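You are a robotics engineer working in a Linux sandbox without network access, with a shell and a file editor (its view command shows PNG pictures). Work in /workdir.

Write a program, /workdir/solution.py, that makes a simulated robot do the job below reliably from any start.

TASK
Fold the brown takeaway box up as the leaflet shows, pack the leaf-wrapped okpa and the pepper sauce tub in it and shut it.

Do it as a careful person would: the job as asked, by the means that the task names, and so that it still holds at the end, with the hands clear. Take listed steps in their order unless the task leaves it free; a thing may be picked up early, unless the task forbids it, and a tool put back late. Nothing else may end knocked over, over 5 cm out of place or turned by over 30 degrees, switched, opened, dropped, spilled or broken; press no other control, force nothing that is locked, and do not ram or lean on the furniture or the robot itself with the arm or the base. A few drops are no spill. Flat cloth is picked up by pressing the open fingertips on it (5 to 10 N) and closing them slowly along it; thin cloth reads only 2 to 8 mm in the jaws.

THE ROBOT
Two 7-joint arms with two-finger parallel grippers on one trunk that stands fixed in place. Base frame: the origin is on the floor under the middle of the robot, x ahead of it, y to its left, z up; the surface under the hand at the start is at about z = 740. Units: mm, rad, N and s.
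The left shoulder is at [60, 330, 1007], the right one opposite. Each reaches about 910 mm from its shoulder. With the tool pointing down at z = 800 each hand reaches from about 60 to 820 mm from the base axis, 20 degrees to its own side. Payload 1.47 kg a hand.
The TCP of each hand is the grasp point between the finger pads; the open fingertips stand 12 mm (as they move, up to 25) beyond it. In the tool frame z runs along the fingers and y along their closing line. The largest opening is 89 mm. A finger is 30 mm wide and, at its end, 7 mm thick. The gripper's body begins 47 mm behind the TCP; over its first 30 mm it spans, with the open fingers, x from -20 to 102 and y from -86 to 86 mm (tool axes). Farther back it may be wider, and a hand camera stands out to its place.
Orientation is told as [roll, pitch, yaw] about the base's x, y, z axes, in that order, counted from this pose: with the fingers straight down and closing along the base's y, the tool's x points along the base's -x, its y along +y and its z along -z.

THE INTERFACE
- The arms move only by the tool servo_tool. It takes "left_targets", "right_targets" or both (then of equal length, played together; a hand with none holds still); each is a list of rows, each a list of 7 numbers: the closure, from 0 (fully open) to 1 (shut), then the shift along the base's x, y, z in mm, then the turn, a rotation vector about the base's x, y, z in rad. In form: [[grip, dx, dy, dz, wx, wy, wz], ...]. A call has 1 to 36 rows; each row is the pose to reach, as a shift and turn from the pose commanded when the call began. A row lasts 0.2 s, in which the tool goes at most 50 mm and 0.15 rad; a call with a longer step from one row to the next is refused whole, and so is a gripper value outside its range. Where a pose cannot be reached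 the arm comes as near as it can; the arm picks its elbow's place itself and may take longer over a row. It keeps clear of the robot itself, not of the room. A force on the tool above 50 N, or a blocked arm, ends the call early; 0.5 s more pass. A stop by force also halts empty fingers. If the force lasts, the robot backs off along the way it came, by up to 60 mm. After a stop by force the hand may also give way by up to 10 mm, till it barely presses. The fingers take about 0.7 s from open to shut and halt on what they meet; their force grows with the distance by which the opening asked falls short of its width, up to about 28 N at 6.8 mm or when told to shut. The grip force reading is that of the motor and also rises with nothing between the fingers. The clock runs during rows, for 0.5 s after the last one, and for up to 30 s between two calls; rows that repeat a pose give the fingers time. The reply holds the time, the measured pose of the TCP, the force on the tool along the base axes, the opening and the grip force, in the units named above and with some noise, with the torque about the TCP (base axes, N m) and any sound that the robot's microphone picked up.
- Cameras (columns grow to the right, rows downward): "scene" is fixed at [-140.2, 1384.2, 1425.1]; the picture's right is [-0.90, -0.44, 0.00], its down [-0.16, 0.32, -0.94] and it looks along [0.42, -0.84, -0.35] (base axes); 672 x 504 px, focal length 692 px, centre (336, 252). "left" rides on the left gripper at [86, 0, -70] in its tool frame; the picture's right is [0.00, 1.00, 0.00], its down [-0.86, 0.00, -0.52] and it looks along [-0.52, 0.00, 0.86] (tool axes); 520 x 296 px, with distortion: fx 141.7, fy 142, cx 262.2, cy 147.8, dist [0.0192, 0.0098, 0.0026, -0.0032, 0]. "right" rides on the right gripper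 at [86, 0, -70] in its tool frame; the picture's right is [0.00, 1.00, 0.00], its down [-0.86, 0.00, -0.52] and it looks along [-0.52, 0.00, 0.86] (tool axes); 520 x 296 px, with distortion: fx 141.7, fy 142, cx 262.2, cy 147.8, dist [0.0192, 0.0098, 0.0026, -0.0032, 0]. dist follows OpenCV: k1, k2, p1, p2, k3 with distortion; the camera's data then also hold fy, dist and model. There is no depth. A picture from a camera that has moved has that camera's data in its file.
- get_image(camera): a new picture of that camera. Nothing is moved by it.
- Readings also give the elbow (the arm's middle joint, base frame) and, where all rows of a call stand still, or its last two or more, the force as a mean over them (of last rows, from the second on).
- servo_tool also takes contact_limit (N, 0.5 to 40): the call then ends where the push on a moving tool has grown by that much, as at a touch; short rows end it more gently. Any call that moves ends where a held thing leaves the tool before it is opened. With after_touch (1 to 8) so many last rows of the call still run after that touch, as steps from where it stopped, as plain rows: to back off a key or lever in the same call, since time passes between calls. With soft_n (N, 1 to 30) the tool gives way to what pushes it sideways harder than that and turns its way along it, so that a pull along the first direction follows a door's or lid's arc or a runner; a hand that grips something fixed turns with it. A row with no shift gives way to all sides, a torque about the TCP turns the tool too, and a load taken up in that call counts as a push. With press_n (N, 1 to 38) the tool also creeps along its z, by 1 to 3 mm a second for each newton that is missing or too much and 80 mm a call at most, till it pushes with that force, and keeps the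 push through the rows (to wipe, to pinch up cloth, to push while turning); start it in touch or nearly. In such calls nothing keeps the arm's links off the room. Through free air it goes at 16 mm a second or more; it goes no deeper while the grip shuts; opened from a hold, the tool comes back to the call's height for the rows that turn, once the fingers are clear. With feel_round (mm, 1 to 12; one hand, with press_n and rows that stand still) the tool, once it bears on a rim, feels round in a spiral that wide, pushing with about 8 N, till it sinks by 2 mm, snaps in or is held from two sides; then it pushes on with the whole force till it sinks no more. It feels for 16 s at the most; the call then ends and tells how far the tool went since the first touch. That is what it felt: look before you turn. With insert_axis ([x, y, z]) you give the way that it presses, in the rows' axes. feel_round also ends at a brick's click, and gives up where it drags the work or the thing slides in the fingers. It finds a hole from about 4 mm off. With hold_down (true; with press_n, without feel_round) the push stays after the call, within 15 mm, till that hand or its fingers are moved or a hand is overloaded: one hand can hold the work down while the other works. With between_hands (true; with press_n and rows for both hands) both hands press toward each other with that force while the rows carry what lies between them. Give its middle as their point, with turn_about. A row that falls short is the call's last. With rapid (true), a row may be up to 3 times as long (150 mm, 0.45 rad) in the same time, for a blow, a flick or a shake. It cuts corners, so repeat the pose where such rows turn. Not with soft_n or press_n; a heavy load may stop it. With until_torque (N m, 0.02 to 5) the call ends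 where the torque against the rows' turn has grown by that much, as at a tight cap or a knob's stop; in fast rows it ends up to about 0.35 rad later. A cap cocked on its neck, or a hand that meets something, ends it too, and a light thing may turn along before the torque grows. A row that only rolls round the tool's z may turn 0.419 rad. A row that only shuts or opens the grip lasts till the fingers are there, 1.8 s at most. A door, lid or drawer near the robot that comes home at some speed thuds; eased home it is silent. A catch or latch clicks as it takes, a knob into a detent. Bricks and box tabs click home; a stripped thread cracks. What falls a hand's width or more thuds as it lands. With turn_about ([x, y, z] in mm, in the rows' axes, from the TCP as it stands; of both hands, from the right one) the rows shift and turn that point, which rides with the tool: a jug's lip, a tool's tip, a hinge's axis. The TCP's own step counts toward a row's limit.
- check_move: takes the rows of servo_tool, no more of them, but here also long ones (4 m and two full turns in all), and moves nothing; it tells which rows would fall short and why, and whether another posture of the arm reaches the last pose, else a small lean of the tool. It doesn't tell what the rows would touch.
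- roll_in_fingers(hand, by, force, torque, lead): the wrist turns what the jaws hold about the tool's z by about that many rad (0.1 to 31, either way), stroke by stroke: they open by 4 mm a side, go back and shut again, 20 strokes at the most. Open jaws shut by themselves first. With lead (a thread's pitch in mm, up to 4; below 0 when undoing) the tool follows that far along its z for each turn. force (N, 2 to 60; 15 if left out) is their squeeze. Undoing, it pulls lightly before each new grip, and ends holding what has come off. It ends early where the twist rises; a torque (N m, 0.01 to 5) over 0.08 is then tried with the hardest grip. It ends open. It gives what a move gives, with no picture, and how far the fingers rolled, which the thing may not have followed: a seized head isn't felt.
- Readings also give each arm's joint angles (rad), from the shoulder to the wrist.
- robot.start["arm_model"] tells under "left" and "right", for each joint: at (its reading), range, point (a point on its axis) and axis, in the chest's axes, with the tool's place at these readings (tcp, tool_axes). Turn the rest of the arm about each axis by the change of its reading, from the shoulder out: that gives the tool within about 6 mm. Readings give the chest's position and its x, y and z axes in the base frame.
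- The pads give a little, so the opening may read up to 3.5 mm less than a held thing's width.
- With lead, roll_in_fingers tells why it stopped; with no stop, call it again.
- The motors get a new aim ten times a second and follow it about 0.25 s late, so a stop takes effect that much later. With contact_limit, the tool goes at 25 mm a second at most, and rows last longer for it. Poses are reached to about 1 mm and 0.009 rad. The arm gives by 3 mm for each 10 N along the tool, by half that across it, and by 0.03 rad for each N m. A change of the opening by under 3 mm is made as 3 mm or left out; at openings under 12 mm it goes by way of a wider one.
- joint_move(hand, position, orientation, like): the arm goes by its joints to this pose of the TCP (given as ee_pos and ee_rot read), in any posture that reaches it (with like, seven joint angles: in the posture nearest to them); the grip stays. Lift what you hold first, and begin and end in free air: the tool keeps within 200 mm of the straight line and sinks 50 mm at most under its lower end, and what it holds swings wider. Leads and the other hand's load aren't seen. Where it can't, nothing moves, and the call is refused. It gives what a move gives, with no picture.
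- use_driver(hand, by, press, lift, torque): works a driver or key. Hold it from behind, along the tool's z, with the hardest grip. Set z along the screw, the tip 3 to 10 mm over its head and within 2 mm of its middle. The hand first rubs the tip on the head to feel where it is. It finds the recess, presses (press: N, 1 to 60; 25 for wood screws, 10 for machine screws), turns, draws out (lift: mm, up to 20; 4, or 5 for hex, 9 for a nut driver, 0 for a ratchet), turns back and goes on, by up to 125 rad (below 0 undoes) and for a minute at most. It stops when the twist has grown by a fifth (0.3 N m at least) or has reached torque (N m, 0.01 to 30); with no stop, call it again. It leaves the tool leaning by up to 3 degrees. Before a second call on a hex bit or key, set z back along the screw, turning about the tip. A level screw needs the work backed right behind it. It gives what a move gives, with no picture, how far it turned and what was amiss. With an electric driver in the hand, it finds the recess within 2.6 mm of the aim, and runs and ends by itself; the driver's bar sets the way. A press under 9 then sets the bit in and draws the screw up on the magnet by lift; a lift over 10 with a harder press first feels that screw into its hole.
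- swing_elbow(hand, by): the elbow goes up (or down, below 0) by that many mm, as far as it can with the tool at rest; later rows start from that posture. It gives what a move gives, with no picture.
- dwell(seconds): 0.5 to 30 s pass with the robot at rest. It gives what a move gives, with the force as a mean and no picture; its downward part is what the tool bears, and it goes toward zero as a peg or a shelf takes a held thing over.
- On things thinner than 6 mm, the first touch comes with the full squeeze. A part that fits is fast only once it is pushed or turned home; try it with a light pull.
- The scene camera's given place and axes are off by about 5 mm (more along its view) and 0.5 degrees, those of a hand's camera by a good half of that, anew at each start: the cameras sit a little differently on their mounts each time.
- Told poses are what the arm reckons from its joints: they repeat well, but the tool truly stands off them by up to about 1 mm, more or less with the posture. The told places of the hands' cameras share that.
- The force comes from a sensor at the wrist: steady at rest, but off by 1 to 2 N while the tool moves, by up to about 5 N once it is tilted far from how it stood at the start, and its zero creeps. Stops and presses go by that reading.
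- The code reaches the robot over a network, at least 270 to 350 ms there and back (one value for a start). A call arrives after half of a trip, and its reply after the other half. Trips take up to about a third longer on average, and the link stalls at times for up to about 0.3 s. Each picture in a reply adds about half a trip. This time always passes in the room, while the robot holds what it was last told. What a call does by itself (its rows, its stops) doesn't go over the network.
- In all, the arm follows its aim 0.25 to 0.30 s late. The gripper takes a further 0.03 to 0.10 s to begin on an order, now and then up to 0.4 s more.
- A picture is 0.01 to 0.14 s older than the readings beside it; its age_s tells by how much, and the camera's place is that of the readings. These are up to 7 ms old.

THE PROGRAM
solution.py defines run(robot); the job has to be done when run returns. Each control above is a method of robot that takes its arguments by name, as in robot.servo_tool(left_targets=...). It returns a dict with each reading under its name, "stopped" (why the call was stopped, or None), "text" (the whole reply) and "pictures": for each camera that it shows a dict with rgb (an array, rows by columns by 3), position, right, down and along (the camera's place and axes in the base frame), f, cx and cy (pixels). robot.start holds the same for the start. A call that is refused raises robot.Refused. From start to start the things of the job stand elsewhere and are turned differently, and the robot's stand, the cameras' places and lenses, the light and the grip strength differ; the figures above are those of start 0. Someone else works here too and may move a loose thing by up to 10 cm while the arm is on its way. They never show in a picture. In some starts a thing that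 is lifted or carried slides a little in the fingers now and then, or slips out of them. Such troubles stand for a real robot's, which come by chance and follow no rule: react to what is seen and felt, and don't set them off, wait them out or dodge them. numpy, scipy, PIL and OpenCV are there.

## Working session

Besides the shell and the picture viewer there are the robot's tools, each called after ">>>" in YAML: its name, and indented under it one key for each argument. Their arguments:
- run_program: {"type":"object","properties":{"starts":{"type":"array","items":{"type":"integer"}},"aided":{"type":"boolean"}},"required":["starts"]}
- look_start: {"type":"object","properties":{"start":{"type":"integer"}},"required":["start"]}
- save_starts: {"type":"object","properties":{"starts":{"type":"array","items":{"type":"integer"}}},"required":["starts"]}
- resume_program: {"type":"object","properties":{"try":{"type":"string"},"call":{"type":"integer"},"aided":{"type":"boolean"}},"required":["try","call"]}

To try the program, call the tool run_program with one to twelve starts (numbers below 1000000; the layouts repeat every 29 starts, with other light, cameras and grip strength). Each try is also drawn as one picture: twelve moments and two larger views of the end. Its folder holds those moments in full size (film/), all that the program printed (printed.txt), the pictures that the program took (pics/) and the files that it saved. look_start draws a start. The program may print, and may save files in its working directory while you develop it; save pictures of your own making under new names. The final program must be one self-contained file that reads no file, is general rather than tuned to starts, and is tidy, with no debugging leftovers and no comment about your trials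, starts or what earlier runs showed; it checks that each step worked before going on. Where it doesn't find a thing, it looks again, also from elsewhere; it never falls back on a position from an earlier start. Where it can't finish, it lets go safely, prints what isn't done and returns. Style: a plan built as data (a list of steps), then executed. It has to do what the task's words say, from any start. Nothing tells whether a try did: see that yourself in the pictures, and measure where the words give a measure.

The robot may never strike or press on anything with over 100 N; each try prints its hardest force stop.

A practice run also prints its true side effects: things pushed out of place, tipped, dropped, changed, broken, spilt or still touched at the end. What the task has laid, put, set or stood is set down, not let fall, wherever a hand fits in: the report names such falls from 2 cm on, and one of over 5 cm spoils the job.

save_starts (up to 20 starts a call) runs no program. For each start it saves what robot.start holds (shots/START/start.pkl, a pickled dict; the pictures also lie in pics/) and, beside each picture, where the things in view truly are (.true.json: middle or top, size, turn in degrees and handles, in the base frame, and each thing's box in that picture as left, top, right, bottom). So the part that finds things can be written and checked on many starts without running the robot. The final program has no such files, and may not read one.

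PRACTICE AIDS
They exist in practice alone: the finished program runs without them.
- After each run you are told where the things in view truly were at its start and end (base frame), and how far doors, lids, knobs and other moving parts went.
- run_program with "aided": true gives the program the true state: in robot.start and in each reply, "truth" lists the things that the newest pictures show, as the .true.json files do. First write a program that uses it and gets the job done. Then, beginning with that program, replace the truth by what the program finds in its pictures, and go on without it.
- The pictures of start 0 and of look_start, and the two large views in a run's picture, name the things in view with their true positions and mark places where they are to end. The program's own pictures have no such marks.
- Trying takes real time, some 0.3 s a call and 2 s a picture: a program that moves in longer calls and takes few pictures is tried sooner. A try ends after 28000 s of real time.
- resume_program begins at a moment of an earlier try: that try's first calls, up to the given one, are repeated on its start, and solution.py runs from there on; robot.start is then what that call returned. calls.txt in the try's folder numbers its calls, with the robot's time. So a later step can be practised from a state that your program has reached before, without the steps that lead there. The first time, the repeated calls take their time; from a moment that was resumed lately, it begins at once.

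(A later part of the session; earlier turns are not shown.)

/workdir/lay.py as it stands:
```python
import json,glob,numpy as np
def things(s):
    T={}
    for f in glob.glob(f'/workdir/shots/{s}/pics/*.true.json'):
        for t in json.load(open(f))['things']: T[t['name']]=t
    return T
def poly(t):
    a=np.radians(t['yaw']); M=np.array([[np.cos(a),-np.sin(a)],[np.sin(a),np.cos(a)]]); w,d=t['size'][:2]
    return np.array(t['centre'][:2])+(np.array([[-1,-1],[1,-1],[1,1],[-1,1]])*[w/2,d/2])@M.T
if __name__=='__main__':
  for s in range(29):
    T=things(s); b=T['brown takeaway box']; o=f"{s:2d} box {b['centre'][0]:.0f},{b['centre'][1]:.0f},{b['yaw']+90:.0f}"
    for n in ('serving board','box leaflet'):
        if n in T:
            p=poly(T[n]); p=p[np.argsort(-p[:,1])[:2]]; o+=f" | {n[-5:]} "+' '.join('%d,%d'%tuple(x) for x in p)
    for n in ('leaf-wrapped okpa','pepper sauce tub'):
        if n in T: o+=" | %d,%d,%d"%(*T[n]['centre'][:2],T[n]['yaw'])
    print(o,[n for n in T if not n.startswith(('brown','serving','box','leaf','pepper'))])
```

```bash
cd /workdir; ls -la . src
```

```text
.:
total 132
drwxr-xr-x  9 agent agent  4096 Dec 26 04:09 .
drwxr-xr-x 22 root  root   4096 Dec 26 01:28 ..
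-rwxr-xr-x  1 agent agent   107 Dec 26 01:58 B
-rwxr-xr-x  1 agent agent    75 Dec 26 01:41 L
-rwxr-xr-x  1 agent agent    84 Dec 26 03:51 M
drwxr-xr-x  2 agent agent  4096 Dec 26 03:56 __pycache__
-rw-r--r--  1 agent agent  1745 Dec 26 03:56 e.py
-rw-r--r--  1 agent agent  1745 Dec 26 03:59 e_close_ok.py
-rw-r--r--  1 agent agent  4582 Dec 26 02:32 kin.py
-rw-r--r--  1 agent agent   965 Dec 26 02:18 lay.py
-rw-r--r--  1 agent agent  6519 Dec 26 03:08 lib0.py
-rw-r--r--  1 agent agent   590 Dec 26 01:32 mont.py
drwxr-xr-x  2 agent agent  4096 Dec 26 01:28 pics
-rw-r--r--  1 agent agent   948 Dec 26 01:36 rect.py
drwxr-xr-x 45 agent agent  4096 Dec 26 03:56 runs
drwxr-xr-x 31 agent agent  4096 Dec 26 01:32 shots
-rw-r--r--  1 agent agent 22025 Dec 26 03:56 solution.py
drwxr-xr-x  2 agent agent  4096 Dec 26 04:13 src
drwxr-xr-x  3 agent agent  4096 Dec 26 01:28 start0
-rw-r--r--  1 agent agent  9179 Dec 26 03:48 steps.py
-rw-r--r--  1 agent agent  1272 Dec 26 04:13 t.py
drwxr-xr-x  2 agent agent  4096 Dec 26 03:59 v

src:
total 32
drwxr-xr-x 2 agent agent  4096 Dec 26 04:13 .
drwxr-xr-x 9 agent agent  4096 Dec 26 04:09 ..
-rw-r--r-- 1 agent agent  6444 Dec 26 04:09 p1_geo.py
-rw-r--r-- 1 agent agent 10866 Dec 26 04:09 p3_vis.py
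-rw-r--r-- 1 agent agent  3857 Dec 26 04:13 p3b_things.py
```

```bash
cd /workdir; cat src/p1_geo.py
```

```text
"""Fold the takeaway box as its leaflet shows, pack the okpa and the sauce tub, and shut it.

Lengths are in mm, forces in N and angles in degrees. The box's own axes are u (towards
the lid), v (to its left) and w (up from the table). The job is the list PLAN at the end.
"""
from itertools import product

import cv2
import numpy as np
from scipy.optimize import least_squares
from scipy.spatial.transform import Rotation

X, Y, Z = np.eye(3)
TABLE = 740.0
HANDS = ('left', 'right')
SIGN = {'left': 1, 'right': -1}
OTHER = {'left': 'right', 'right': 'left'}


class Failed(Exception):
    """A step did not work."""


# ---------------------------------------------------------------- geometry
# A pose is [x, y, z of the point between the fingertips, yaw, lean in x, lean in y, opening];
# the lean is the way that the top of the hand tilts.

FINGERS_DOWN = np.diag([-1.0, 1.0, -1.0])
LINKAGE = np.linspace(0.9, 0, 91)
LINKAGE_GAP = 2 * (9 + 35.465 * np.cos(LINKAGE) - 42.039 * np.sin(LINKAGE))
LINKAGE_TIP = 35.465 * np.sin(LINKAGE) + 42.039 * np.cos(LINKAGE) - 29.9


def cs(deg):
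    return np.array([np.cos(np.radians(deg)), np.sin(np.radians(deg))])


def rot(axis, deg):
    return Rotation.from_rotvec(np.radians(deg) * np.asarray(axis, float)).as_matrix()


def wrap(deg):
    return (deg + 180) % 360 - 180


def tip_length(gap):
    """How far the fingertips stand beyond the TCP at this opening."""
    return np.interp(gap, LINKAGE_GAP, LINKAGE_TIP)


def tool_axes(pose):
    return rot([-pose[5], pose[4], 0], 1) @ rot(Z, pose[3]) @ FINGERS_DOWN


def tcp_of(pose):
    return pose[:3] - tool_axes(pose)[:, 2] * tip_length(pose[6])


def pose_of(tcp, axes, gap, near_yaw):
    up = -axes[:, 2]
    lean = np.degrees(np.arccos(min(up[2], 1))) * up[:2] / max(np.hypot(*up[:2]), 1e-9)
    flat = rot([lean[1], -lean[0], 0], 1) @ axes @ FINGERS_DOWN
    yaw = near_yaw + wrap(np.degrees(np.arctan2(flat[1, 0], flat[0, 0])) - near_yaw)
    return np.array([*(tcp - up * tip_length(gap)), yaw, *lean, gap])


def shifted(pose, by):
    return pose + np.r_[by, 0, 0, 0, 0]


def drawn_back(pose, by):
    return shifted(pose, -by * tool_axes(pose)[:, 2])


def opened(pose, gap):
    return np.r_[pose[:6], gap]


class Frame:
    """A place on the table: its origin and the heading of its u axis."""

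    def __init__(self, x, y, heading):
        self.place = np.array([x, y, heading], float)
        self.origin = np.array([x, y, TABLE])
        self.heading = heading
        self.axes = rot(Z, heading)

    def point(self, local):
        return self.origin + np.asarray(local, float) @ self.axes.T

    def local(self, point):
        return (np.asarray(point, float) - self.origin) @ self.axes

    def pose(self, u, v, w, yaw=0, lean=(0, 0), gap=0):
        return np.array([*self.point([u, v, w]), self.heading + yaw, *(self.axes[:2, :2] @ lean), gap])


WORLD = Frame(0, 0, 0)


# ---------------------------------------------------------------- the box
CARD = 3.0
WALL, LID, FLAP, WING = 50.0, 143.2, 42.3, 43.0
END, SIDE = 76.6, 91.5


def mirrored(half):
    return half + [(u, -v) for u, v in half[::-1]]


def blank_panels():
    """name: (parent, a point of its crease, way outward from the crease, outline), as it lies flat."""
    panels = {
        'base': (None, None, None, mirrored([(-END, SIDE), (END, SIDE)])),
        'front wall': ('base', (-END, 0), (-1, 0), mirrored([(-END, 92), (-126.6, 92)])),
        'wall top': ('front wall', (-126.6, 0), (-1, 0), mirrored([(-126.6, 90), (-133.4, 89.5)])),
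        'inner wall': ('wall top', (-133.4, 0), (-1, 0), mirrored(
            [(-133.4, 89.5), (-182, 85.5), (-182, 69), (-185, 65), (-185, 35), (-182, 31)])),
        'back wall': ('base', (END, 0), (1, 0), mirrored([(END, 92), (126.5, 92)])),
        'lid': ('back wall', (126.5, 0), (1, 0), mirrored([(126.5, 87), (269.7, 87)])),
        'flap': ('lid', (269.7, 0), (1, 0), mirrored([(269.7, 80), (312, 70)])),
    }
    for hand, s in SIGN.items():
        for name, parent, crease, outward, outline in (
            ('side', 'base', (0, SIDE), (0, 1), [(-73.2, SIDE), (-73.2, 141.7), (73.2, 141.7), (73.2, SIDE)]),
            ('front ear', f'{hand} side', (-73.2, 0), (-1, 0),
             [(-73.2, 94.5), (-73.2, 140.5), (-113, 140.5), (-132.5, 131), (-132.5, 94.5)]),
            ('back ear', f'{hand} side', (73.2, 0), (1, 0),
             [(73.2, 94.5), (73.2, 140.5), (111, 140.5), (130.5, 131), (130.5, 94.5)]),
            ('wing', 'lid', (0, 87), (0, 1),
             [(133, 87), (135, 95), (141, 104), (150, 112), (163, 121), (180, 130), (248, 130), (262, 87)]),
        ):
            flip = np.array([1, s])
            panels[f'{hand} {name}'] = (parent, crease * flip, outward * flip, outline * flip)
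    return panels


PANELS = blank_panels()


def outline_samples():
    """Points along all panels' edges: the panel's number, the point and the edge's direction."""
    rows = []
    for number, (*_, outline) in enumerate(PANELS.values()):
        corners = np.c_[outline, np.zeros(len(outline))]
        for a, b in zip(corners, np.roll(corners, -1, axis=0)):
            length = np.linalg.norm(b - a)
            count = int(np.ceil(length / 6))
            rows += [(number, a + (b - a) * (k + 0.5) / count, (b - a) / length) for k in range(count)]
    return [np.array(column) for column in zip(*rows)]


EDGE_PANEL, EDGE_POINT, EDGE_WAY = outline_samples()


class Box:
    """Where the box lies and how far each of its creases is folded."""

    def __init__(self, frame, angles=None):
        self.frame = frame
        self.angles = dict.fromkeys(PANELS, 0.0) | (angles or {})

    def with_angles(self, angles):
        return Box(self.frame, self.angles | angles)

    def placed(self, points=EDGE_POINT, panels=EDGE_PANEL):
        """Where points of the flat blank are now."""
        moves = {}
        for name, (parent, crease, outward, _) in PANELS.items():
            if parent is None:
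                moves[name] = (self.frame.axes, self.frame.origin)
                continue
            turn = rot([outward[1], -outward[0], 0], self.angles[name])
            pivot = np.r_[crease, CARD / 2]
            axes, origin = moves[parent]
            moves[name] = (axes @ turn, origin + axes @ (pivot - turn @ pivot))
        axes, origins = (np.array(column)[panels] for column in zip(*moves.values()))
        return np.einsum('nij,nj->ni', axes, points) + origins
```

```bash
cd /workdir; cat src/p3_vis.py; cat src/p3b_things.py; cat t.py
```

```text
# ---------------------------------------------------------------- seeing
CARD_TINT = 0.22                        # how much browner than the table the card looks
CELL, MAP_CORNER, MAP_SHAPE = 4.0, np.array([100.0, -560.0]), (230, 350)


def sample(image, pixels):
    pixels = np.asarray(pixels, np.float32)
    return cv2.remap(image, pixels[..., 0], pixels[..., 1], cv2.INTER_LINEAR, borderValue=0)


class View:
    """One picture of a hand's camera. mount is the camera's true shift and turn on its hand."""

    def __init__(self, picture, hand, mount, arm_balls):
        self.hand, self.mount = hand, mount
        self.told_place = np.asarray(picture['position'], float)
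        self.told_axes = np.array([picture[key] for key in ('right', 'down', 'along')], float)
        self.focal = np.array([picture['f'], picture.get('fy', picture['f'])])
        self.centre = np.array([picture['cx'], picture['cy']]) - 0.5
        self.dist = np.asarray(picture.get('dist', np.zeros(5)), float)
        rgb = cv2.GaussianBlur(picture['rgb'].astype(np.float32), (0, 0), 0.6) + 1
        self.light = rgb.mean(axis=2)
        self.valid = self.unblocked(arm_balls).astype(np.float32)
        grey = (self.valid > 0) & (np.abs(rgb[..., 0] - rgb[..., 2]) < 0.2 * self.light)
        if grey.any():
            rgb /= np.median(rgb[grey] / self.light[grey, None], axis=0)
        red, green, blue = np.moveaxis(rgb, 2, 0)
        self.brown = red - blue
        self.tint = (red - blue) / (red + blue)
        self.redness = (red - green) / (red + green)
        self.card = (self.tint > CARD_TINT / 2) & (self.redness > 0.02)

    def unblocked(self, balls):
        """The pixels that show neither the camera's own hand nor the other arm."""
        rows, columns = self.light.shape
        blocked = self.light < 0.3 * np.median(self.light[:rows // 2])
        blocked = cv2.morphologyEx(blocked.astype(np.uint8), cv2.MORPH_OPEN, np.ones((3, 3)))
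        blocked[int(0.78 * rows):] = 1
        rays = self.rays(np.mgrid[:rows:4, :columns:4][::-1].reshape(2, -1).T + 1.5)
        offsets = balls[:, :3] - self.camera()[0]
        along = rays @ offsets.T
        hit = ((along > 0) & ((offsets ** 2).sum(axis=1) - along ** 2 < (balls[:, 3] + 6) ** 2)).any(axis=1)
        blocked |= cv2.resize(hit.reshape(-1, len(range(0, columns, 4))).astype(np.uint8), (columns, rows))
        return cv2.dilate(blocked, np.ones((7, 7))) == 0

    def camera(self, mount=None):
        mount = self.mount if mount is None else mount
        return self.told_place + mount[:3] @ self.told_axes, rot(mount[3:], 1) @ self.told_axes

    def project(self, points, mount=None):
        place, axes = self.camera(mount)
        local = (points - place) @ axes.T
        depth = np.maximum(local[..., 2], np.hypot(local[..., 0], local[..., 1]) / 2.4 + 1e-6)
        x, y = local[..., 0] / depth, local[..., 1] / depth
        k1, k2, p1, p2, k3 = self.dist
        r = x * x + y * y
        gain = 1 + r * (k1 + r * (k2 + r * k3))
        bent = [x * gain + 2 * p1 * x * y + p2 * (r + 2 * x * x), y * gain + p1 * (r + 2 * y * y) + 2 * p2 * x * y]
        return np.stack(bent, axis=-1) * self.focal + self.centre

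    def rays(self, pixels):
        flat = cv2.undistortPoints(((pixels - self.centre) / self.focal)[:, None], np.eye(3), self.dist)[:, 0]
        rays = np.c_[flat, np.ones(len(flat))] @ self.camera()[1]
        return rays / np.linalg.norm(rays, axis=1, keepdims=True)

    def on_plane(self, pixels, z):
        place, rays = self.camera()[0], self.rays(np.asarray(pixels, float))
        return place + rays * ((z - place[2]) / np.minimum(rays[:, 2:], -0.05))

    def from_above(self, image, z=TABLE):
        """The image's unblocked part laid on the map of the table."""
        cells = np.moveaxis(np.indices(MAP_SHAPE), 0, -1) * CELL + MAP_CORNER
        pixels = self.project(np.dstack([cells, np.full(MAP_SHAPE, z)]))
        return sample(image.astype(np.float32) * self.valid, pixels)

    def silhouette(self, box):
        mask = np.zeros(self.light.shape, np.uint8)
        for w in (0, CARD):
            pixels = np.round(self.project(box.placed(EDGE_POINT + w * Z)) * 8).astype(np.int32)
            for number in range(len(PANELS)):
                cv2.fillPoly(mask, [pixels[EDGE_PANEL == number]], 1, shift=3)
        return mask.astype(np.float32)

    def agreement(self, box):
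        """Card-coloured less other pixels inside the box's silhouette."""
        return float((self.silhouette(box) * self.valid * (2 * self.card - 1)).sum())

    def outline(self, box, reach):
        """Seek the card's edge within reach pixels of the box's silhouette.

        Gives the points of the blank that were found, their panels, their pixels, the outward
        normals there, and how many points were in view.
        """
        low, high = (self.project(box.placed(EDGE_POINT + w * Z)) for w in (0, CARD))
        way = self.project(box.placed(EDGE_POINT + EDGE_WAY)) - low
        normal = way[:, ::-1] * [1, -1] / np.maximum(np.linalg.norm(way, axis=1, keepdims=True), 1e-6)
        points = np.r_[EDGE_POINT, EDGE_POINT]
        panels, normal = np.r_[EDGE_PANEL, EDGE_PANEL], np.r_[normal, -normal]
        low, high = np.r_[low, low], np.r_[high, high]
        upper = ((high - low) * normal).sum(axis=1) > 0
        points, pixels = points + np.outer(upper, CARD * Z), np.where(upper[:, None], high, low)

        def across(image, steps):
            return sample(image, pixels[:, None] + np.asarray(steps)[:, None] * normal[:, None])

        mask = across(self.silhouette(box), [-5, -3, -1, 2, 3, 5])
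        clear = across(self.valid, [-4, -2, 0, 2, 4]).min(axis=1) > 0.99
        in_view = clear & (mask[:, :3].min(axis=1) > 0.9) & (mask[:, 3:].max(axis=1) < 0.1)
        steps = np.arange(-reach - 4, reach + 4.1, 0.5)
        brown, tint, valid = (np.lib.stride_tricks.sliding_window_view(across(image, steps), 17, axis=1)
                              for image in (self.brown, self.tint, self.valid))
        inside, outside = tint[..., :4].mean(axis=2), tint[..., -4:].mean(axis=2)
        good = (inside > 0.6 * CARD_TINT) & (np.abs(outside) < 0.4 * CARD_TINT) & (valid.min(axis=2) > 0.99)
        drop = (brown[..., 4:8].sum(axis=2) - brown[..., 9:13].sum(axis=2)) * good
        best, rows = drop.argmax(axis=1), np.arange(len(pixels))
        profile = brown[rows, best]
        floor, ceiling = profile[:, -4:].mean(axis=1), profile[:, :4].mean(axis=1)
        share = np.clip((profile[:, 4:13] - floor[:, None]) / np.maximum(ceiling - floor, 1)[:, None], 0, 1)
        offset = steps[best + 8] + (share.sum(axis=1) - 4.5) / 2
        keep = in_view & (drop[rows, best] > 0)
        return points[keep], panels[keep], (pixels + offset[:, None] * normal)[keep], normal[keep], in_view.sum()


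def best_place(evidence, points, weights, headings, near=None):
    """The frame in which the weighted points collect most evidence on the map, and their score."""
    best = (-np.inf, None)
    half = int(np.linalg.norm(points, axis=1).max() / CELL) + 2
    for heading in headings:
        kernel = np.zeros((2 * half + 1, 2 * half + 1), np.float32)
        cells = np.round(points @ rot(Z, heading)[:2, :2].T / CELL).astype(int) + half
        np.add.at(kernel, tuple(cells.T), weights)
        field = evidence(heading) if callable(evidence) else evidence
        score = cv2.filter2D(field, -1, kernel, borderType=cv2.BORDER_CONSTANT)
        if near is not None:
            score[np.hypot(*(np.indices(MAP_SHAPE) * CELL + (MAP_CORNER - near[:2])[:, None, None])) > 150] = -np.inf
        if score.max() > best[0]:
            cell = np.unravel_index(score.argmax(), MAP_SHAPE)
            best = (score.max(), Frame(*(MAP_CORNER + CELL * np.array(cell)), heading))
    return best[1], best[0]


def patch_with_ring(mask, ring):
    """Map cells of a shape (weight 1) and of a ring round it (weight -1)."""
    around = cv2.dilate(mask, cv2.getStructuringElement(cv2.MORPH_ELLIPSE, (2 * ring + 1, 2 * ring + 1)))
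    cells = np.argwhere(around)
    return cells, np.where(mask[tuple(cells.T)] > 0, 1.0, -1.0)


def search_box(views, box, anywhere=False):
    """Rough place of the box, folded as it is known to be."""
    shape = np.zeros((250, 250), np.uint8)
    points, eye = box.placed(), views[0].camera()[0]
    points = eye + (points - eye) * (eye[2] - TABLE) / np.maximum(eye[2] - points[:, 2:], 60)
    cells = np.round(box.frame.local(points)[:, 1::-1] / CELL + 125).astype(np.int32)
    for number in range(len(PANELS)):
        cv2.fillPoly(shape, [cells[EDGE_PANEL == number]], 1)
    cells, weights = patch_with_ring(shape, 7)
    evidence = sum(view.from_above(np.where(view.card, 1 * (view.tint < 1.4 * CARD_TINT), -1)) for view in views)
    headings = range(-180, 180, 3) if anywhere else box.frame.heading + np.arange(-39, 40, 3)
    frame, _ = best_place(evidence, (cells - 125) * CELL, weights, headings, None if anywhere else box.frame.origin)
    return Box(frame, box.angles)


def fit_box(views, box, slack=None, calibrate=False):
    """Fit the box's outline to the views.

    slack tells by how many degrees creases may differ from what box says. With calibrate the
    cameras' mounts are fitted too. Gives the box, the share of its outline that fits in each
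    view, and how uncertain its place and those creases remain.
    """
    slack = slack or {}
    mounts = {view.hand: view.mount for view in views} if calibrate else {}
    spread = np.r_[100, 100, 30, list(slack.values()), np.tile([3, 3, 3, 0.3, 0.3, 0.3], len(mounts))]
    start = np.r_[box.frame.place, [box.angles[name] for name in slack], *mounts.values()]
    prior = np.r_[start[:3 + len(slack)], np.zeros(6 * len(mounts))]

    def unpack(p):
        fitted = Box(Frame(*p[:3]), box.angles | dict(zip(slack, p[3:])))
        return fitted, dict(zip(mounts, p[3 + len(slack):].reshape(-1, 6)))

    def misses(p):
        fitted, trial = unpack(p)
        return [((view.project(fitted.placed(points, panels), trial.get(view.hand)) - pixels) * normals).sum(axis=1)
                for view, (points, panels, pixels, normals, _) in zip(views, found)]

    p = start
    for reach in (12, 7, 4, 2.5, 2.5):
        found = [view.outline(unpack(p)[0], reach) for view in views]
        fit = least_squares(lambda p: np.r_[*misses(p), (p - prior) / spread], p, loss='cauchy',
                            f_scale=reach / 4, x_scale='jac', max_nfev=6)
        p = fit.x
        for hand, mount in unpack(p)[1].items():
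            mounts[hand][:] = mount
    shares = [(np.abs(miss) < 1.3).sum() / max(seen[4], 40) for miss, seen in zip(misses(p), found)]
    doubt = np.sqrt(np.diag(np.linalg.inv(fit.jac.T @ fit.jac + np.diag(spread ** -2.0))))
    return unpack(p)[0], shares, dict(zip(slack, doubt[3:])) | {'place': np.hypot(*doubt[:2])}


BOARD, BOARD_TOP = (170.0, 180.0), 9.0
OKPA, TUB = 'okpa', 'sauce tub'
FOOD_WIDTH, FOOD_HEIGHT, OKPA_LENGTH = 53.0, 31.0, 115.0


def grid(first, second):
    return np.array(list(product(first, second)), float)


def find_board(views, box):
    """The serving board: a square that is browner than the card, or bears the food."""
    taken = np.zeros(MAP_SHAPE, np.uint8)
    cv2.fillPoly(taken, [cv2.convexHull(((box.placed()[:, :2] - MAP_CORNER)[:, ::-1] / CELL).astype(np.int32))], 1)
    evidence = sum(view.from_above(np.select([view.tint > 0.55, view.tint > 1.2 * CARD_TINT], [0, 1], -0.5),
                                   TABLE + BOARD_TOP) for view in views)
    shape = np.zeros((70, 70), np.uint8)
    shape[14:57, 13:58] = 1
    cells, weights = patch_with_ring(shape, 5)
    frame, score = best_place(evidence * (1 - taken), (cells - 35) * CELL, weights, range(0, 90, 3))
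    return frame if score > 500 else None


def find_leaflet(views):
    """The middle of the leaflet's lower edge: a long step from the table to white paper."""
    slopes = np.zeros((2, *MAP_SHAPE), np.float32)
    for view in views:
        grey = np.abs(view.tint) < 0.45 * CARD_TINT
        seen = cv2.erode(view.from_above(grey), np.ones((3, 3))) > 0.99
        light = np.log(cv2.GaussianBlur(view.from_above(view.light), (0, 0), 1) + 1)
        slopes += np.array(np.gradient(light)) * seen / (np.hypot(*np.gradient(light)) + 0.03)
    along = np.arange(-330, 331, CELL)
    weights = np.where(np.abs(along) <= 210, 1, -1.7)
    frame, score = best_place(lambda heading: np.tensordot(cs(heading), slopes, 1).astype(np.float32),
                              np.c_[0 * along, along], weights, range(-45, 46))
    return frame if score > 40 else None


def find_food(view, name, floor):
    """Frames in which this picture may show the okpa or the tub, lying on a floor this high."""
    if name == OKPA:
        mask, height = (view.tint > 0.2) & (view.redness < -0.01), 0.6 * FOOD_HEIGHT
    else:
        around = cv2.medianBlur(np.clip(view.light, 0, 255).astype(np.uint8), 151)
        mask, height = (np.abs(view.tint) < 0.13) & (view.light > 1.15 * around), FOOD_HEIGHT
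    mask = cv2.morphologyEx((mask * view.valid).astype(np.uint8), cv2.MORPH_CLOSE, np.ones((7, 7)))
    found = []
    for contour in cv2.findContours(mask, cv2.RETR_EXTERNAL, cv2.CHAIN_APPROX_NONE)[0]:
        if cv2.contourArea(contour) < 100:
            continue
        rim = view.on_plane(contour[:, 0], TABLE + floor + height)[:, :2].astype(np.float32)
        centre, size, heading = cv2.minAreaRect(rim)
        length = OKPA_LENGTH if name == OKPA else FOOD_WIDTH
        misfit = max(abs(max(size) / length - 1), abs(min(size) / FOOD_WIDTH - 1))
        if misfit < 0.35 and cv2.contourArea(rim) > 0.65 * size[0] * size[1]:
            found.append((misfit, Frame(*centre, heading + 90 * (size[1] > size[0]))))
    return min(found, key=lambda pair: pair[0])[1] if found else None


def obstacle_points(views, board, leaflet):
    """Points on the board with its food, on the leaflet with its stand, and on the yellow cloth."""
    top = grid(np.linspace(-90, 90, 19), np.linspace(-90, 90, 19))
    sheet = grid(np.linspace(0, 1, 16), np.linspace(-210, 210, 22))
    cloth = sum(view.from_above((view.tint > 0.55) & (view.redness > 0.04) & (view.redness < 0.25)) for view in views)
    cloth = cv2.morphologyEx((cloth > 0.5).astype(np.uint8), cv2.MORPH_OPEN, np.ones((7, 7)))
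    cloth = np.argwhere(cloth[::4, ::4]) * 4 * CELL + MAP_CORNER
    return np.vstack([
        board.point(np.c_[top, np.where(np.abs(top).max(axis=1) < 75, BOARD_TOP + FOOD_HEIGHT, BOARD_TOP)]),
        leaflet.point(sheet[:, [0, 1, 0]] * [153, 1, 265]),
        leaflet.point(sheet[:, [0, 1, 0]] * [195, 1, 0]),
        *(np.c_[cloth, np.full(len(cloth), TABLE + w)] for w in (0, 30, 60, 90))])


import pickle,time,sys
exec(''.join(open(f'src/{n}.py').read() for n in ('p1_geo','p3_vis','p3b_things')))
from lay import things
bp=best_place
def best_place(*a,**k):
    r=bp(*a,**k); S.append(round(r[1])); return r
for s in range(29):
    d=pickle.load(open(f'shots/{s}/start.pkl','rb')); T=things(s); S=[]
    V=[View(d['pictures'][h],h,np.zeros(6),np.array([[0,0,0,1.]])) for h in HANDS]
    t=T['brown takeaway box']; b=Box(Frame(*t['centre'][:2],t['yaw']+90))
    B=find_board(V,b); Lf=find_leaflet(V); o=f'{s} {S}'
    if B: o+=' board %s'%(np.round([*(B.place[:2]-T['serving board']['centre'][:2]),(B.heading-T['serving board']['yaw']+45)%90-45]) if 'serving board' in T else B.place)
    if Lf:
        if 'box leaflet' in T: t=T['box leaflet']; o+=' leaf %s'%np.round([*(Lf.point([96.5,0,0])[:2]-t['centre'][:2]),Lf.heading-t['yaw']-90])
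        else: o+=' leaf at %s'%Lf.place
    for n,k in ((OKPA,'leaf-wrapped okpa'),(TUB,'pepper sauce tub')):
        f=find_food(V[1],n,9); o+=' %s %s'%(n[:4],None if f is None else np.round([*(f.place[:2]-T[k]['centre'][:2]),((f.heading-T[k]['yaw']+90)%180-90)*(n==OKPA)]))
    if B and Lf:
        P=obstacle_points(V,B,Lf); C=P[361+704:]; o+=' cloth %d %s'%(len(C),C[C[:,1].argmin(),:2] if len(C) else '')
    print(o)
```

```bash
cd /workdir; cat lib0.py; cat kin.py
```

```text
import numpy as np, json, pickle
from scipy.spatial.transform import Rotation as Rot
from PIL import Image
R0=np.diag([-1.,1.,-1.]); X,Y,Z=np.eye(3); HANDS=('left','right')
def rpy2R(r): return Rot.from_euler('xyz',r).as_matrix()@R0
def rot(axis,deg):
    a=np.array(axis,float); return Rot.from_rotvec(a/np.linalg.norm(a)*np.radians(deg)).as_matrix()
def log(*a):
    with open('log.txt','a') as f: print(*a,file=f)
_A=np.linspace(0,0.9,91); _GAP=2*(35+35.465*np.cos(_A)-42.039*np.sin(_A)-26)
def tiplen(gap):
    a=np.interp(-gap,-_GAP,_A); return 35.465*np.sin(a)+42.039*np.cos(a)-29.9
# pose vector: tip x,y,z, yaw, lean x, lean y (deg, way the top leans), gap
def axes(q): return Rot.from_rotvec(np.radians([-q[5],q[4],0])).as_matrix()@rot(Z,q[3])@R0
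def tcp(q): return q[:3]-axes(q)[:,2]*tiplen(q[6])
def measured(r,h,near):
    R=rpy2R(r[h+'_ee_rot']); up=-R[:,2]; t=np.arccos(np.clip(up[2],-1,1)); lean=np.degrees(t)*up[:2]/max(np.linalg.norm(up[:2]),1e-9)
    M=Rot.from_rotvec(np.radians([lean[1],-lean[0],0])).as_matrix()@R@R0; yaw=np.degrees(np.arctan2(M[1,0],M[0,0]))
    yaw=near+(yaw-near+180)%360-180; gap=r[h+'_finger_gap']
    return np.array([*(np.array(r[h+'_ee_pos'])-up*tiplen(gap)),yaw,*lean,gap])
class Bot:
    def __init__(s,robot):
        s.r=robot; s.last=robot.start; s.q={}
        for h in HANDS:
            j=s.last[h+'_joint angles']; sg=1 if h=='left' else -1
            p=s.last[h+'_ee_pos']; s.q[h]=measured(s.last,h,np.degrees(np.arctan2(p[1]-330*sg,p[0]-60)+sg*(j[6]+2.8)))
            if s.q[h][6]<1.5: s.q[h][6]=0
    def now(s,h): return measured(s.last,h,s.q[h][3])
    def go(s,step=40,turn=8,wait=0,**kw):
        way={h:np.atleast_2d(kw.pop(h)) for h in HANDS if h in kw}
        n=max(len(w) for w in way.values()); rows={h:[] for h in way}; cur={h:s.q[h] for h in way}
        for i in range(n):
            nx={h:w[min(i,len(w)-1)] for h,w in way.items()}
            m=1
            for h in way:
                d=nx[h]-cur[h]; m=max(m,np.linalg.norm(d[:3])/step,np.hypot(d[3],np.linalg.norm(d[4:6]))/min(turn,7.5))
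            m=int(np.ceil(m))
            for h in way: rows[h]+=[cur[h]+(nx[h]-cur[h])*k/m for k in range(1,m+1)]
            cur=nx
        for h in way: rows[h]+=[rows[h][-1]]*wait
        N=len(next(iter(rows.values())))
        for a in range(0,N,36):
            args={h+'_targets':[[float(np.clip(1-q[6]/89,0,1)),*map(float,tcp(q)-tcp(s.q[h])),*map(float,Rot.from_matrix(axes(q)@axes(s.q[h]).T).as_rotvec())] for q in rows[h][a:a+36]] for h in way}
            s.last=s.r.servo_tool(**args,**kw); before=dict(s.q)
            for h in way: s.q[h]=rows[h][a:a+36][-1]
            st=s.last['stopped']
            if st and "row's line" in st:
                k=int(st.split('row ')[1].split()[0])
                for h in way:
                    path=[before[h]]+rows[h][a:a+36]; m=s.now(h)[:3]; best=None
                    for j in range(max(0,k-4),k):
                        A,B=path[j],path[j+1]; d=(B-A)[:3]; t=np.clip((m-A[:3])@d/max(d@d,1e-9),0,1); q=A+t*(B-A)
                        if best is None or np.linalg.norm(q[:3]-m)<=best[0]: best=(np.linalg.norm(q[:3]-m),q)
                    s.q[h]=best[1]
                break
            if st and 'held thing' in st:
                k=int(st.split('row ')[1].split()[0]); log('(held stop)',k)
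                for h in way: s.q[h]=np.r_[s.now(h)[:6],rows[h][a+k-1][6]]
                return s.go(step=step,turn=turn,**{h:rows[h][min(a+k,N-1):] for h in way},wait=wait,**kw)
            if st or 'press_n' in kw:
                if st: log('stopped:',st)
                for h in (HANDS if st and '50 N' in st else way): s.q[h]=np.r_[s.now(h)[:6],s.q[h][6]]
                if st and '50 N' in st: raise SystemExit
                break
            if 'out of reach' in s.last['text']:
                log([l for l in s.last['text'].split('\n') if 'reach' in l]); raise SystemExit
        return s.last
    def pic(s,*cams):
        for c in cams: r=s.r.get_image(camera=c)
        return r
def truth(r): return {t['name'].replace('brown takeaway box ',''):t for t in r['truth']}
def angles(r):
    T=truth(r); s=' '.join(f"{''.join(w[0] for w in n.split()).upper()}={t['now']:.0f}" for n,t in sorted(T.items()) if abs(t.get('now',0))>1.6)
    b=T.get('brown takeaway box')
    return s+(" box=%d,%d,%d,%d,t%d"%(*b['centre'],b['yaw'],b['tilt']) if b else '')
class Frame:
    def __init__(s,o,psi): s.o=np.array([o[0],o[1],740.]); s.M=rot(Z,psi); s.psi=psi
    def P(s,u,v,w): return s.o+s.M@np.array([u,v,w])
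    def inv(s,p): return s.M.T@(np.array(p)-s.o)
    def __call__(s,u,v,w,yaw=0,lean=(0,0),gap=0): return np.array([*s.P(u,v,w),yaw+s.psi,*(s.M[:2,:2]@lean),gap])
def true_frame(r):
    T=truth(r); b=T['brown takeaway box']; return Frame(b['centre'],b['yaw']+90)
def rep(b,F,tag=''):
    r=b.last; s=f"{tag}"
    for h in HANDS:
        s+=" %s:%.1f,%.1f,%.1f F%.1f,%.1f,%.1f"%(h[0],*F.inv(b.now(h)[:3]),*(F.M.T@r[h+'_ft_force']))
    ex=[l for l in r['text'].split('\n') if not l.startswith(('time','left_','right_','chest','left joints','right joints','taken','stops so','hardest','head pan'))]
    log(s,'c%.0f'%clr(b),angles(r) if 'truth' in r else '',[e[:120] for e in ex] if ex else '')
def side(h): return 1 if h=='left' else -1
def other(h): return 'left' if h=='right' else 'right'
def pad(F,u,v,w,out,lean,gap,yaw):
    """pose whose outer pad's lower edge is at (u,v,w); out = outward direction in the box frame"""
    o=np.array(out,float); t=np.radians(lean); c=np.array([u,v])-o*gap/2*np.cos(t)
    return F(c[0],c[1],w+gap/2*np.sin(t),yaw=yaw,lean=o*lean,gap=gap)
def jm(b,h,q,swivel=None):
    a=b.arm[h]; j=a.ik(q,(30 if h=='left' else 10) if swivel is None else swivel)
    if j is None: log('NO IK',h,q); raise SystemExit
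    try: b.last=b.r.joint_move(hand=h,position=tcp(q).tolist(),orientation=Rot.from_matrix(axes(q)@R0).as_euler('xyz').tolist(),like=j.tolist())
    except b.r.Refused as e:
        log('JM refused',h,np.round(b.last[h+'_joint angles'],2),np.round(j,2)); b.go(**{h:q},wait=2); return
    g=b.q[h][6]; b.q[h]=q.copy(); b.q[h][6]=g; b.q[h][:3]=tcp(q)+axes(q)[:,2]*tiplen(g)
    if b.last['stopped']: log('JM stopped',b.last['stopped']); raise SystemExit
    if abs(g-q[6])>1: b.go(**{h:q},wait=3)
def up(q,d): return q+np.r_[0,0,d,0,0,0,0]
def clr(b): return clearance(*[b.arm[h].balls(np.array(b.last[h+'_joint angles']),b.q[h][6]) for h in HANDS])
def start(robot):
    b=Bot(robot); b.arm={h:Arm(ARMS,h) for h in HANDS}; return b
class Arm:
    def __init__(s,start,h):
        m=start['arm_model'][h]; c=np.array(start['chest position']); s.h=h; s.side=1 if h=='left' else -1
        s.at=np.array(m['at']); s.lo,s.hi=np.array(m['range']).T
        s.pt=np.array(m['point'])+c; s.ax=np.array(m['axis']); s.ax/=np.linalg.norm(s.ax,axis=1)[:,None]
        s.tcp=np.array(m['tcp'])+c; s.R=np.array(m['tool_axes']).T
    def fk(s,j):
        M=np.eye(3); t=np.zeros(3); P=np.zeros((7,3)); A=np.zeros((7,3))
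        for i in range(7):
            P[i]=M@s.pt[i]+t; a=A[i]=M@s.ax[i]; d=j[i]-s.at[i]
            K=np.array([[0,-a[2],a[1]],[a[2],0,-a[0]],[-a[1],a[0],0]]); T=np.eye(3)+np.sin(d)*K+(1-np.cos(d))*K@K
            t=T@(t-P[i])+P[i]; M=T@M
        return M@s.tcp+t,M@s.R,P,A
    def ik(s,q,swivel=0,seed=None):
        """joints for pose q with the elbow swung outward by swivel degrees"""
        p,R=tcp(q),axes(q); sh=s.pt[0]
        d=p-R[:,2]*247-sh; az=np.arctan2(d[1],d[0]); out=np.array([-np.sin(az),np.cos(az),0])*s.side
        n=out*np.cos(np.radians(swivel))-np.cross(d/np.linalg.norm(d),out*s.side)*np.sin(np.radians(swivel))
        best=None
        for j in ([seed] if seed is not None else s.seeds(q,az,np.hypot(*d[:2]),swivel)):
            j=np.array(j,float)
            for it in range(60):
                e,M,P,A=s.fk(j)
                err=np.r_[(p-e)/200,Rot.from_matrix(R@M.T).as_rotvec(),-(P[3]-sh)@n/200]
                if np.abs(err).max()<2e-3: break
                J=np.vstack([np.cross(A,e-P).T/200,A.T,np.cross(A,P[3]-P)@n/200*(np.arange(7)<3)])
                dj=J.T@np.linalg.solve(J@J.T+1e-3*np.eye(7),err); j+=dj*min(1,0.4/np.abs(dj).max())
            else: continue
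            j[[0,2,4,6]]=(j[[0,2,4,6]]+np.pi)%(2*np.pi)-np.pi
            m=min((j-s.lo).min(),(s.hi-j).min())
            if m>0 and abs(j[2])<1.9 and P[3][2]>sh[2] and (best is None or min(m,0.5)>min(best[0],0.5)): best=(m,j)
        return None if best is None else best[1]
    def seeds(s,q,az,r,swivel):
        j7=s.side*np.radians(q[3])-s.side*az+s.j7off
        return [[-s.side*az+a,b,c,d,0,1.3,j7] for a,b,c,d in ((0,0.5,0,1.7),(-0.8,0.5,0.8,2),(0.8,-0.5,-0.8,2.2),(1.5,-0.5,-1.5,2.2))]
    j7off=-3.14
    def balls(s,j,gap):
        e,M,P,A=s.fk(j); H=hand_balls(gap); out=[np.c_[e+H[:,:3]@M.T,H[:,3]]]
        for a,b,r,n in ((P[0]-[0,0,267],P[0],68,5),(P[0],P[3],68,6),(P[3],P[4],58,8),(P[4],e-M[:,2]*247,55,2)):
            out.append(np.c_[np.linspace(a,b,n),np.full(n,r)])
        return np.vstack(out)
def hand_balls(gap):
    t=tiplen(gap); g=gap/2
    B=[(0,0,-205,48),(0,0,-165,42),(0,0,-70,28),(94,0,-78,21),(68,0,-98,11),(48,0,-112,11)]
    for k in (-1,1):
        B+=[(0,k*12,-125,37),(0,k*24,-97,33),(0,k*38,-70,25),(0,k*(g+26),t-61,17),(0,k*(g+61)/2,-68,20),(0,k*(g+9),t-38,16)]
        B+=[(x,k*(g+5),t-z,8) for x in (-8,8) for z in (8,20)]
    return np.array(B,float)
def clearance(A,B): return (np.linalg.norm(A[:,None,:3]-B[None,:,:3],axis=2)-A[:,None,3]-B[None,:,3]).min()
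ARMS={'arm_model': {'left': {'at': [1.39173, -0.66619, -0.78051, 2.09858, -0.44855, 1.55125, -2.40245], 'range': [[-3.05433, 3.05433], [-2.02458, 2.05949], [-3.05433, 3.05433], [-0.05236, 3.15905], [-3.05433, 3.05433], [-1.65806, 3.10669], [-3.05433, 3.05433]], 'point': [[60.0, 330.0, 0.0], [60.0, 330.0, 0.0], [27.7, 508.2, 230.4], [69.3, 485.9, 253.4], [346.2, 279.6, 317.5], [346.2, 279.6, 317.5], [402.5, 228.2, 220.7]], 'axis': [[0.0, 0.0, -1.0], [0.984, 0.1782, 0.0], [0.1101, -0.6081, -0.7862], [0.6006, 0.671, -0.4349], [-0.7396, 0.6728, 0.0166], [0.6729, 0.7397, -0.0014], [-0.0012, 0.003, 1.0]], 'slides': [False, False, False, False, False, False, False], 'tcp': [402.7, 227.7, 70.9], 'tool_axes': [[-1.0, -0.001, -0.0012], [-0.001, 1.0, -0.003], [0.0012, -0.003, -1.0]]}, 'right': {'at': [0.51749, 0.00925, 0.07784, 1.83975, -0.00052, 1.29277, -2.54591], 'range': [[-3.05433, 3.05433], [-2.02458, 2.05949], [-3.05433, 3.05433], [-0.05236, 3.15905], [-3.05433, 3.05433], [-1.65806, 3.10669], [-3.05433, 3.05433]], 'point': [[60.0, -330.0, 0.0], [60.0, -330.0, 0.0], [62.4, -328.7, 293.0], [105.8, -299.2, 292.5], [396.1, -102.6, 273.0], [396.1, -102.6, 273.0], [459.0, -59.9, 176.0]], 'axis': [[0.0, 0.0, 1.0], [-0.4947, 0.8691, 0.0], [0.0081, 0.0046, 1.0], [-0.5608, 0.828, 0.0007], [0.796, 0.5394, -0.2746], [-0.5609, 0.8279, 0.0002], [-0.0002, 0.0001, -1.0]], 'slides': [False, False, False, False, False, False, False], 'tcp': [459.0, -59.9, 26.2], 'tool_axes': [[-1.0, 0.0002, 0.0002], [0.0002, 1.0, 0.0001], [-0.0002, 0.0001, -1.0]]}}, 'chest position': [0.1, -0.0, 1006.9]}
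```

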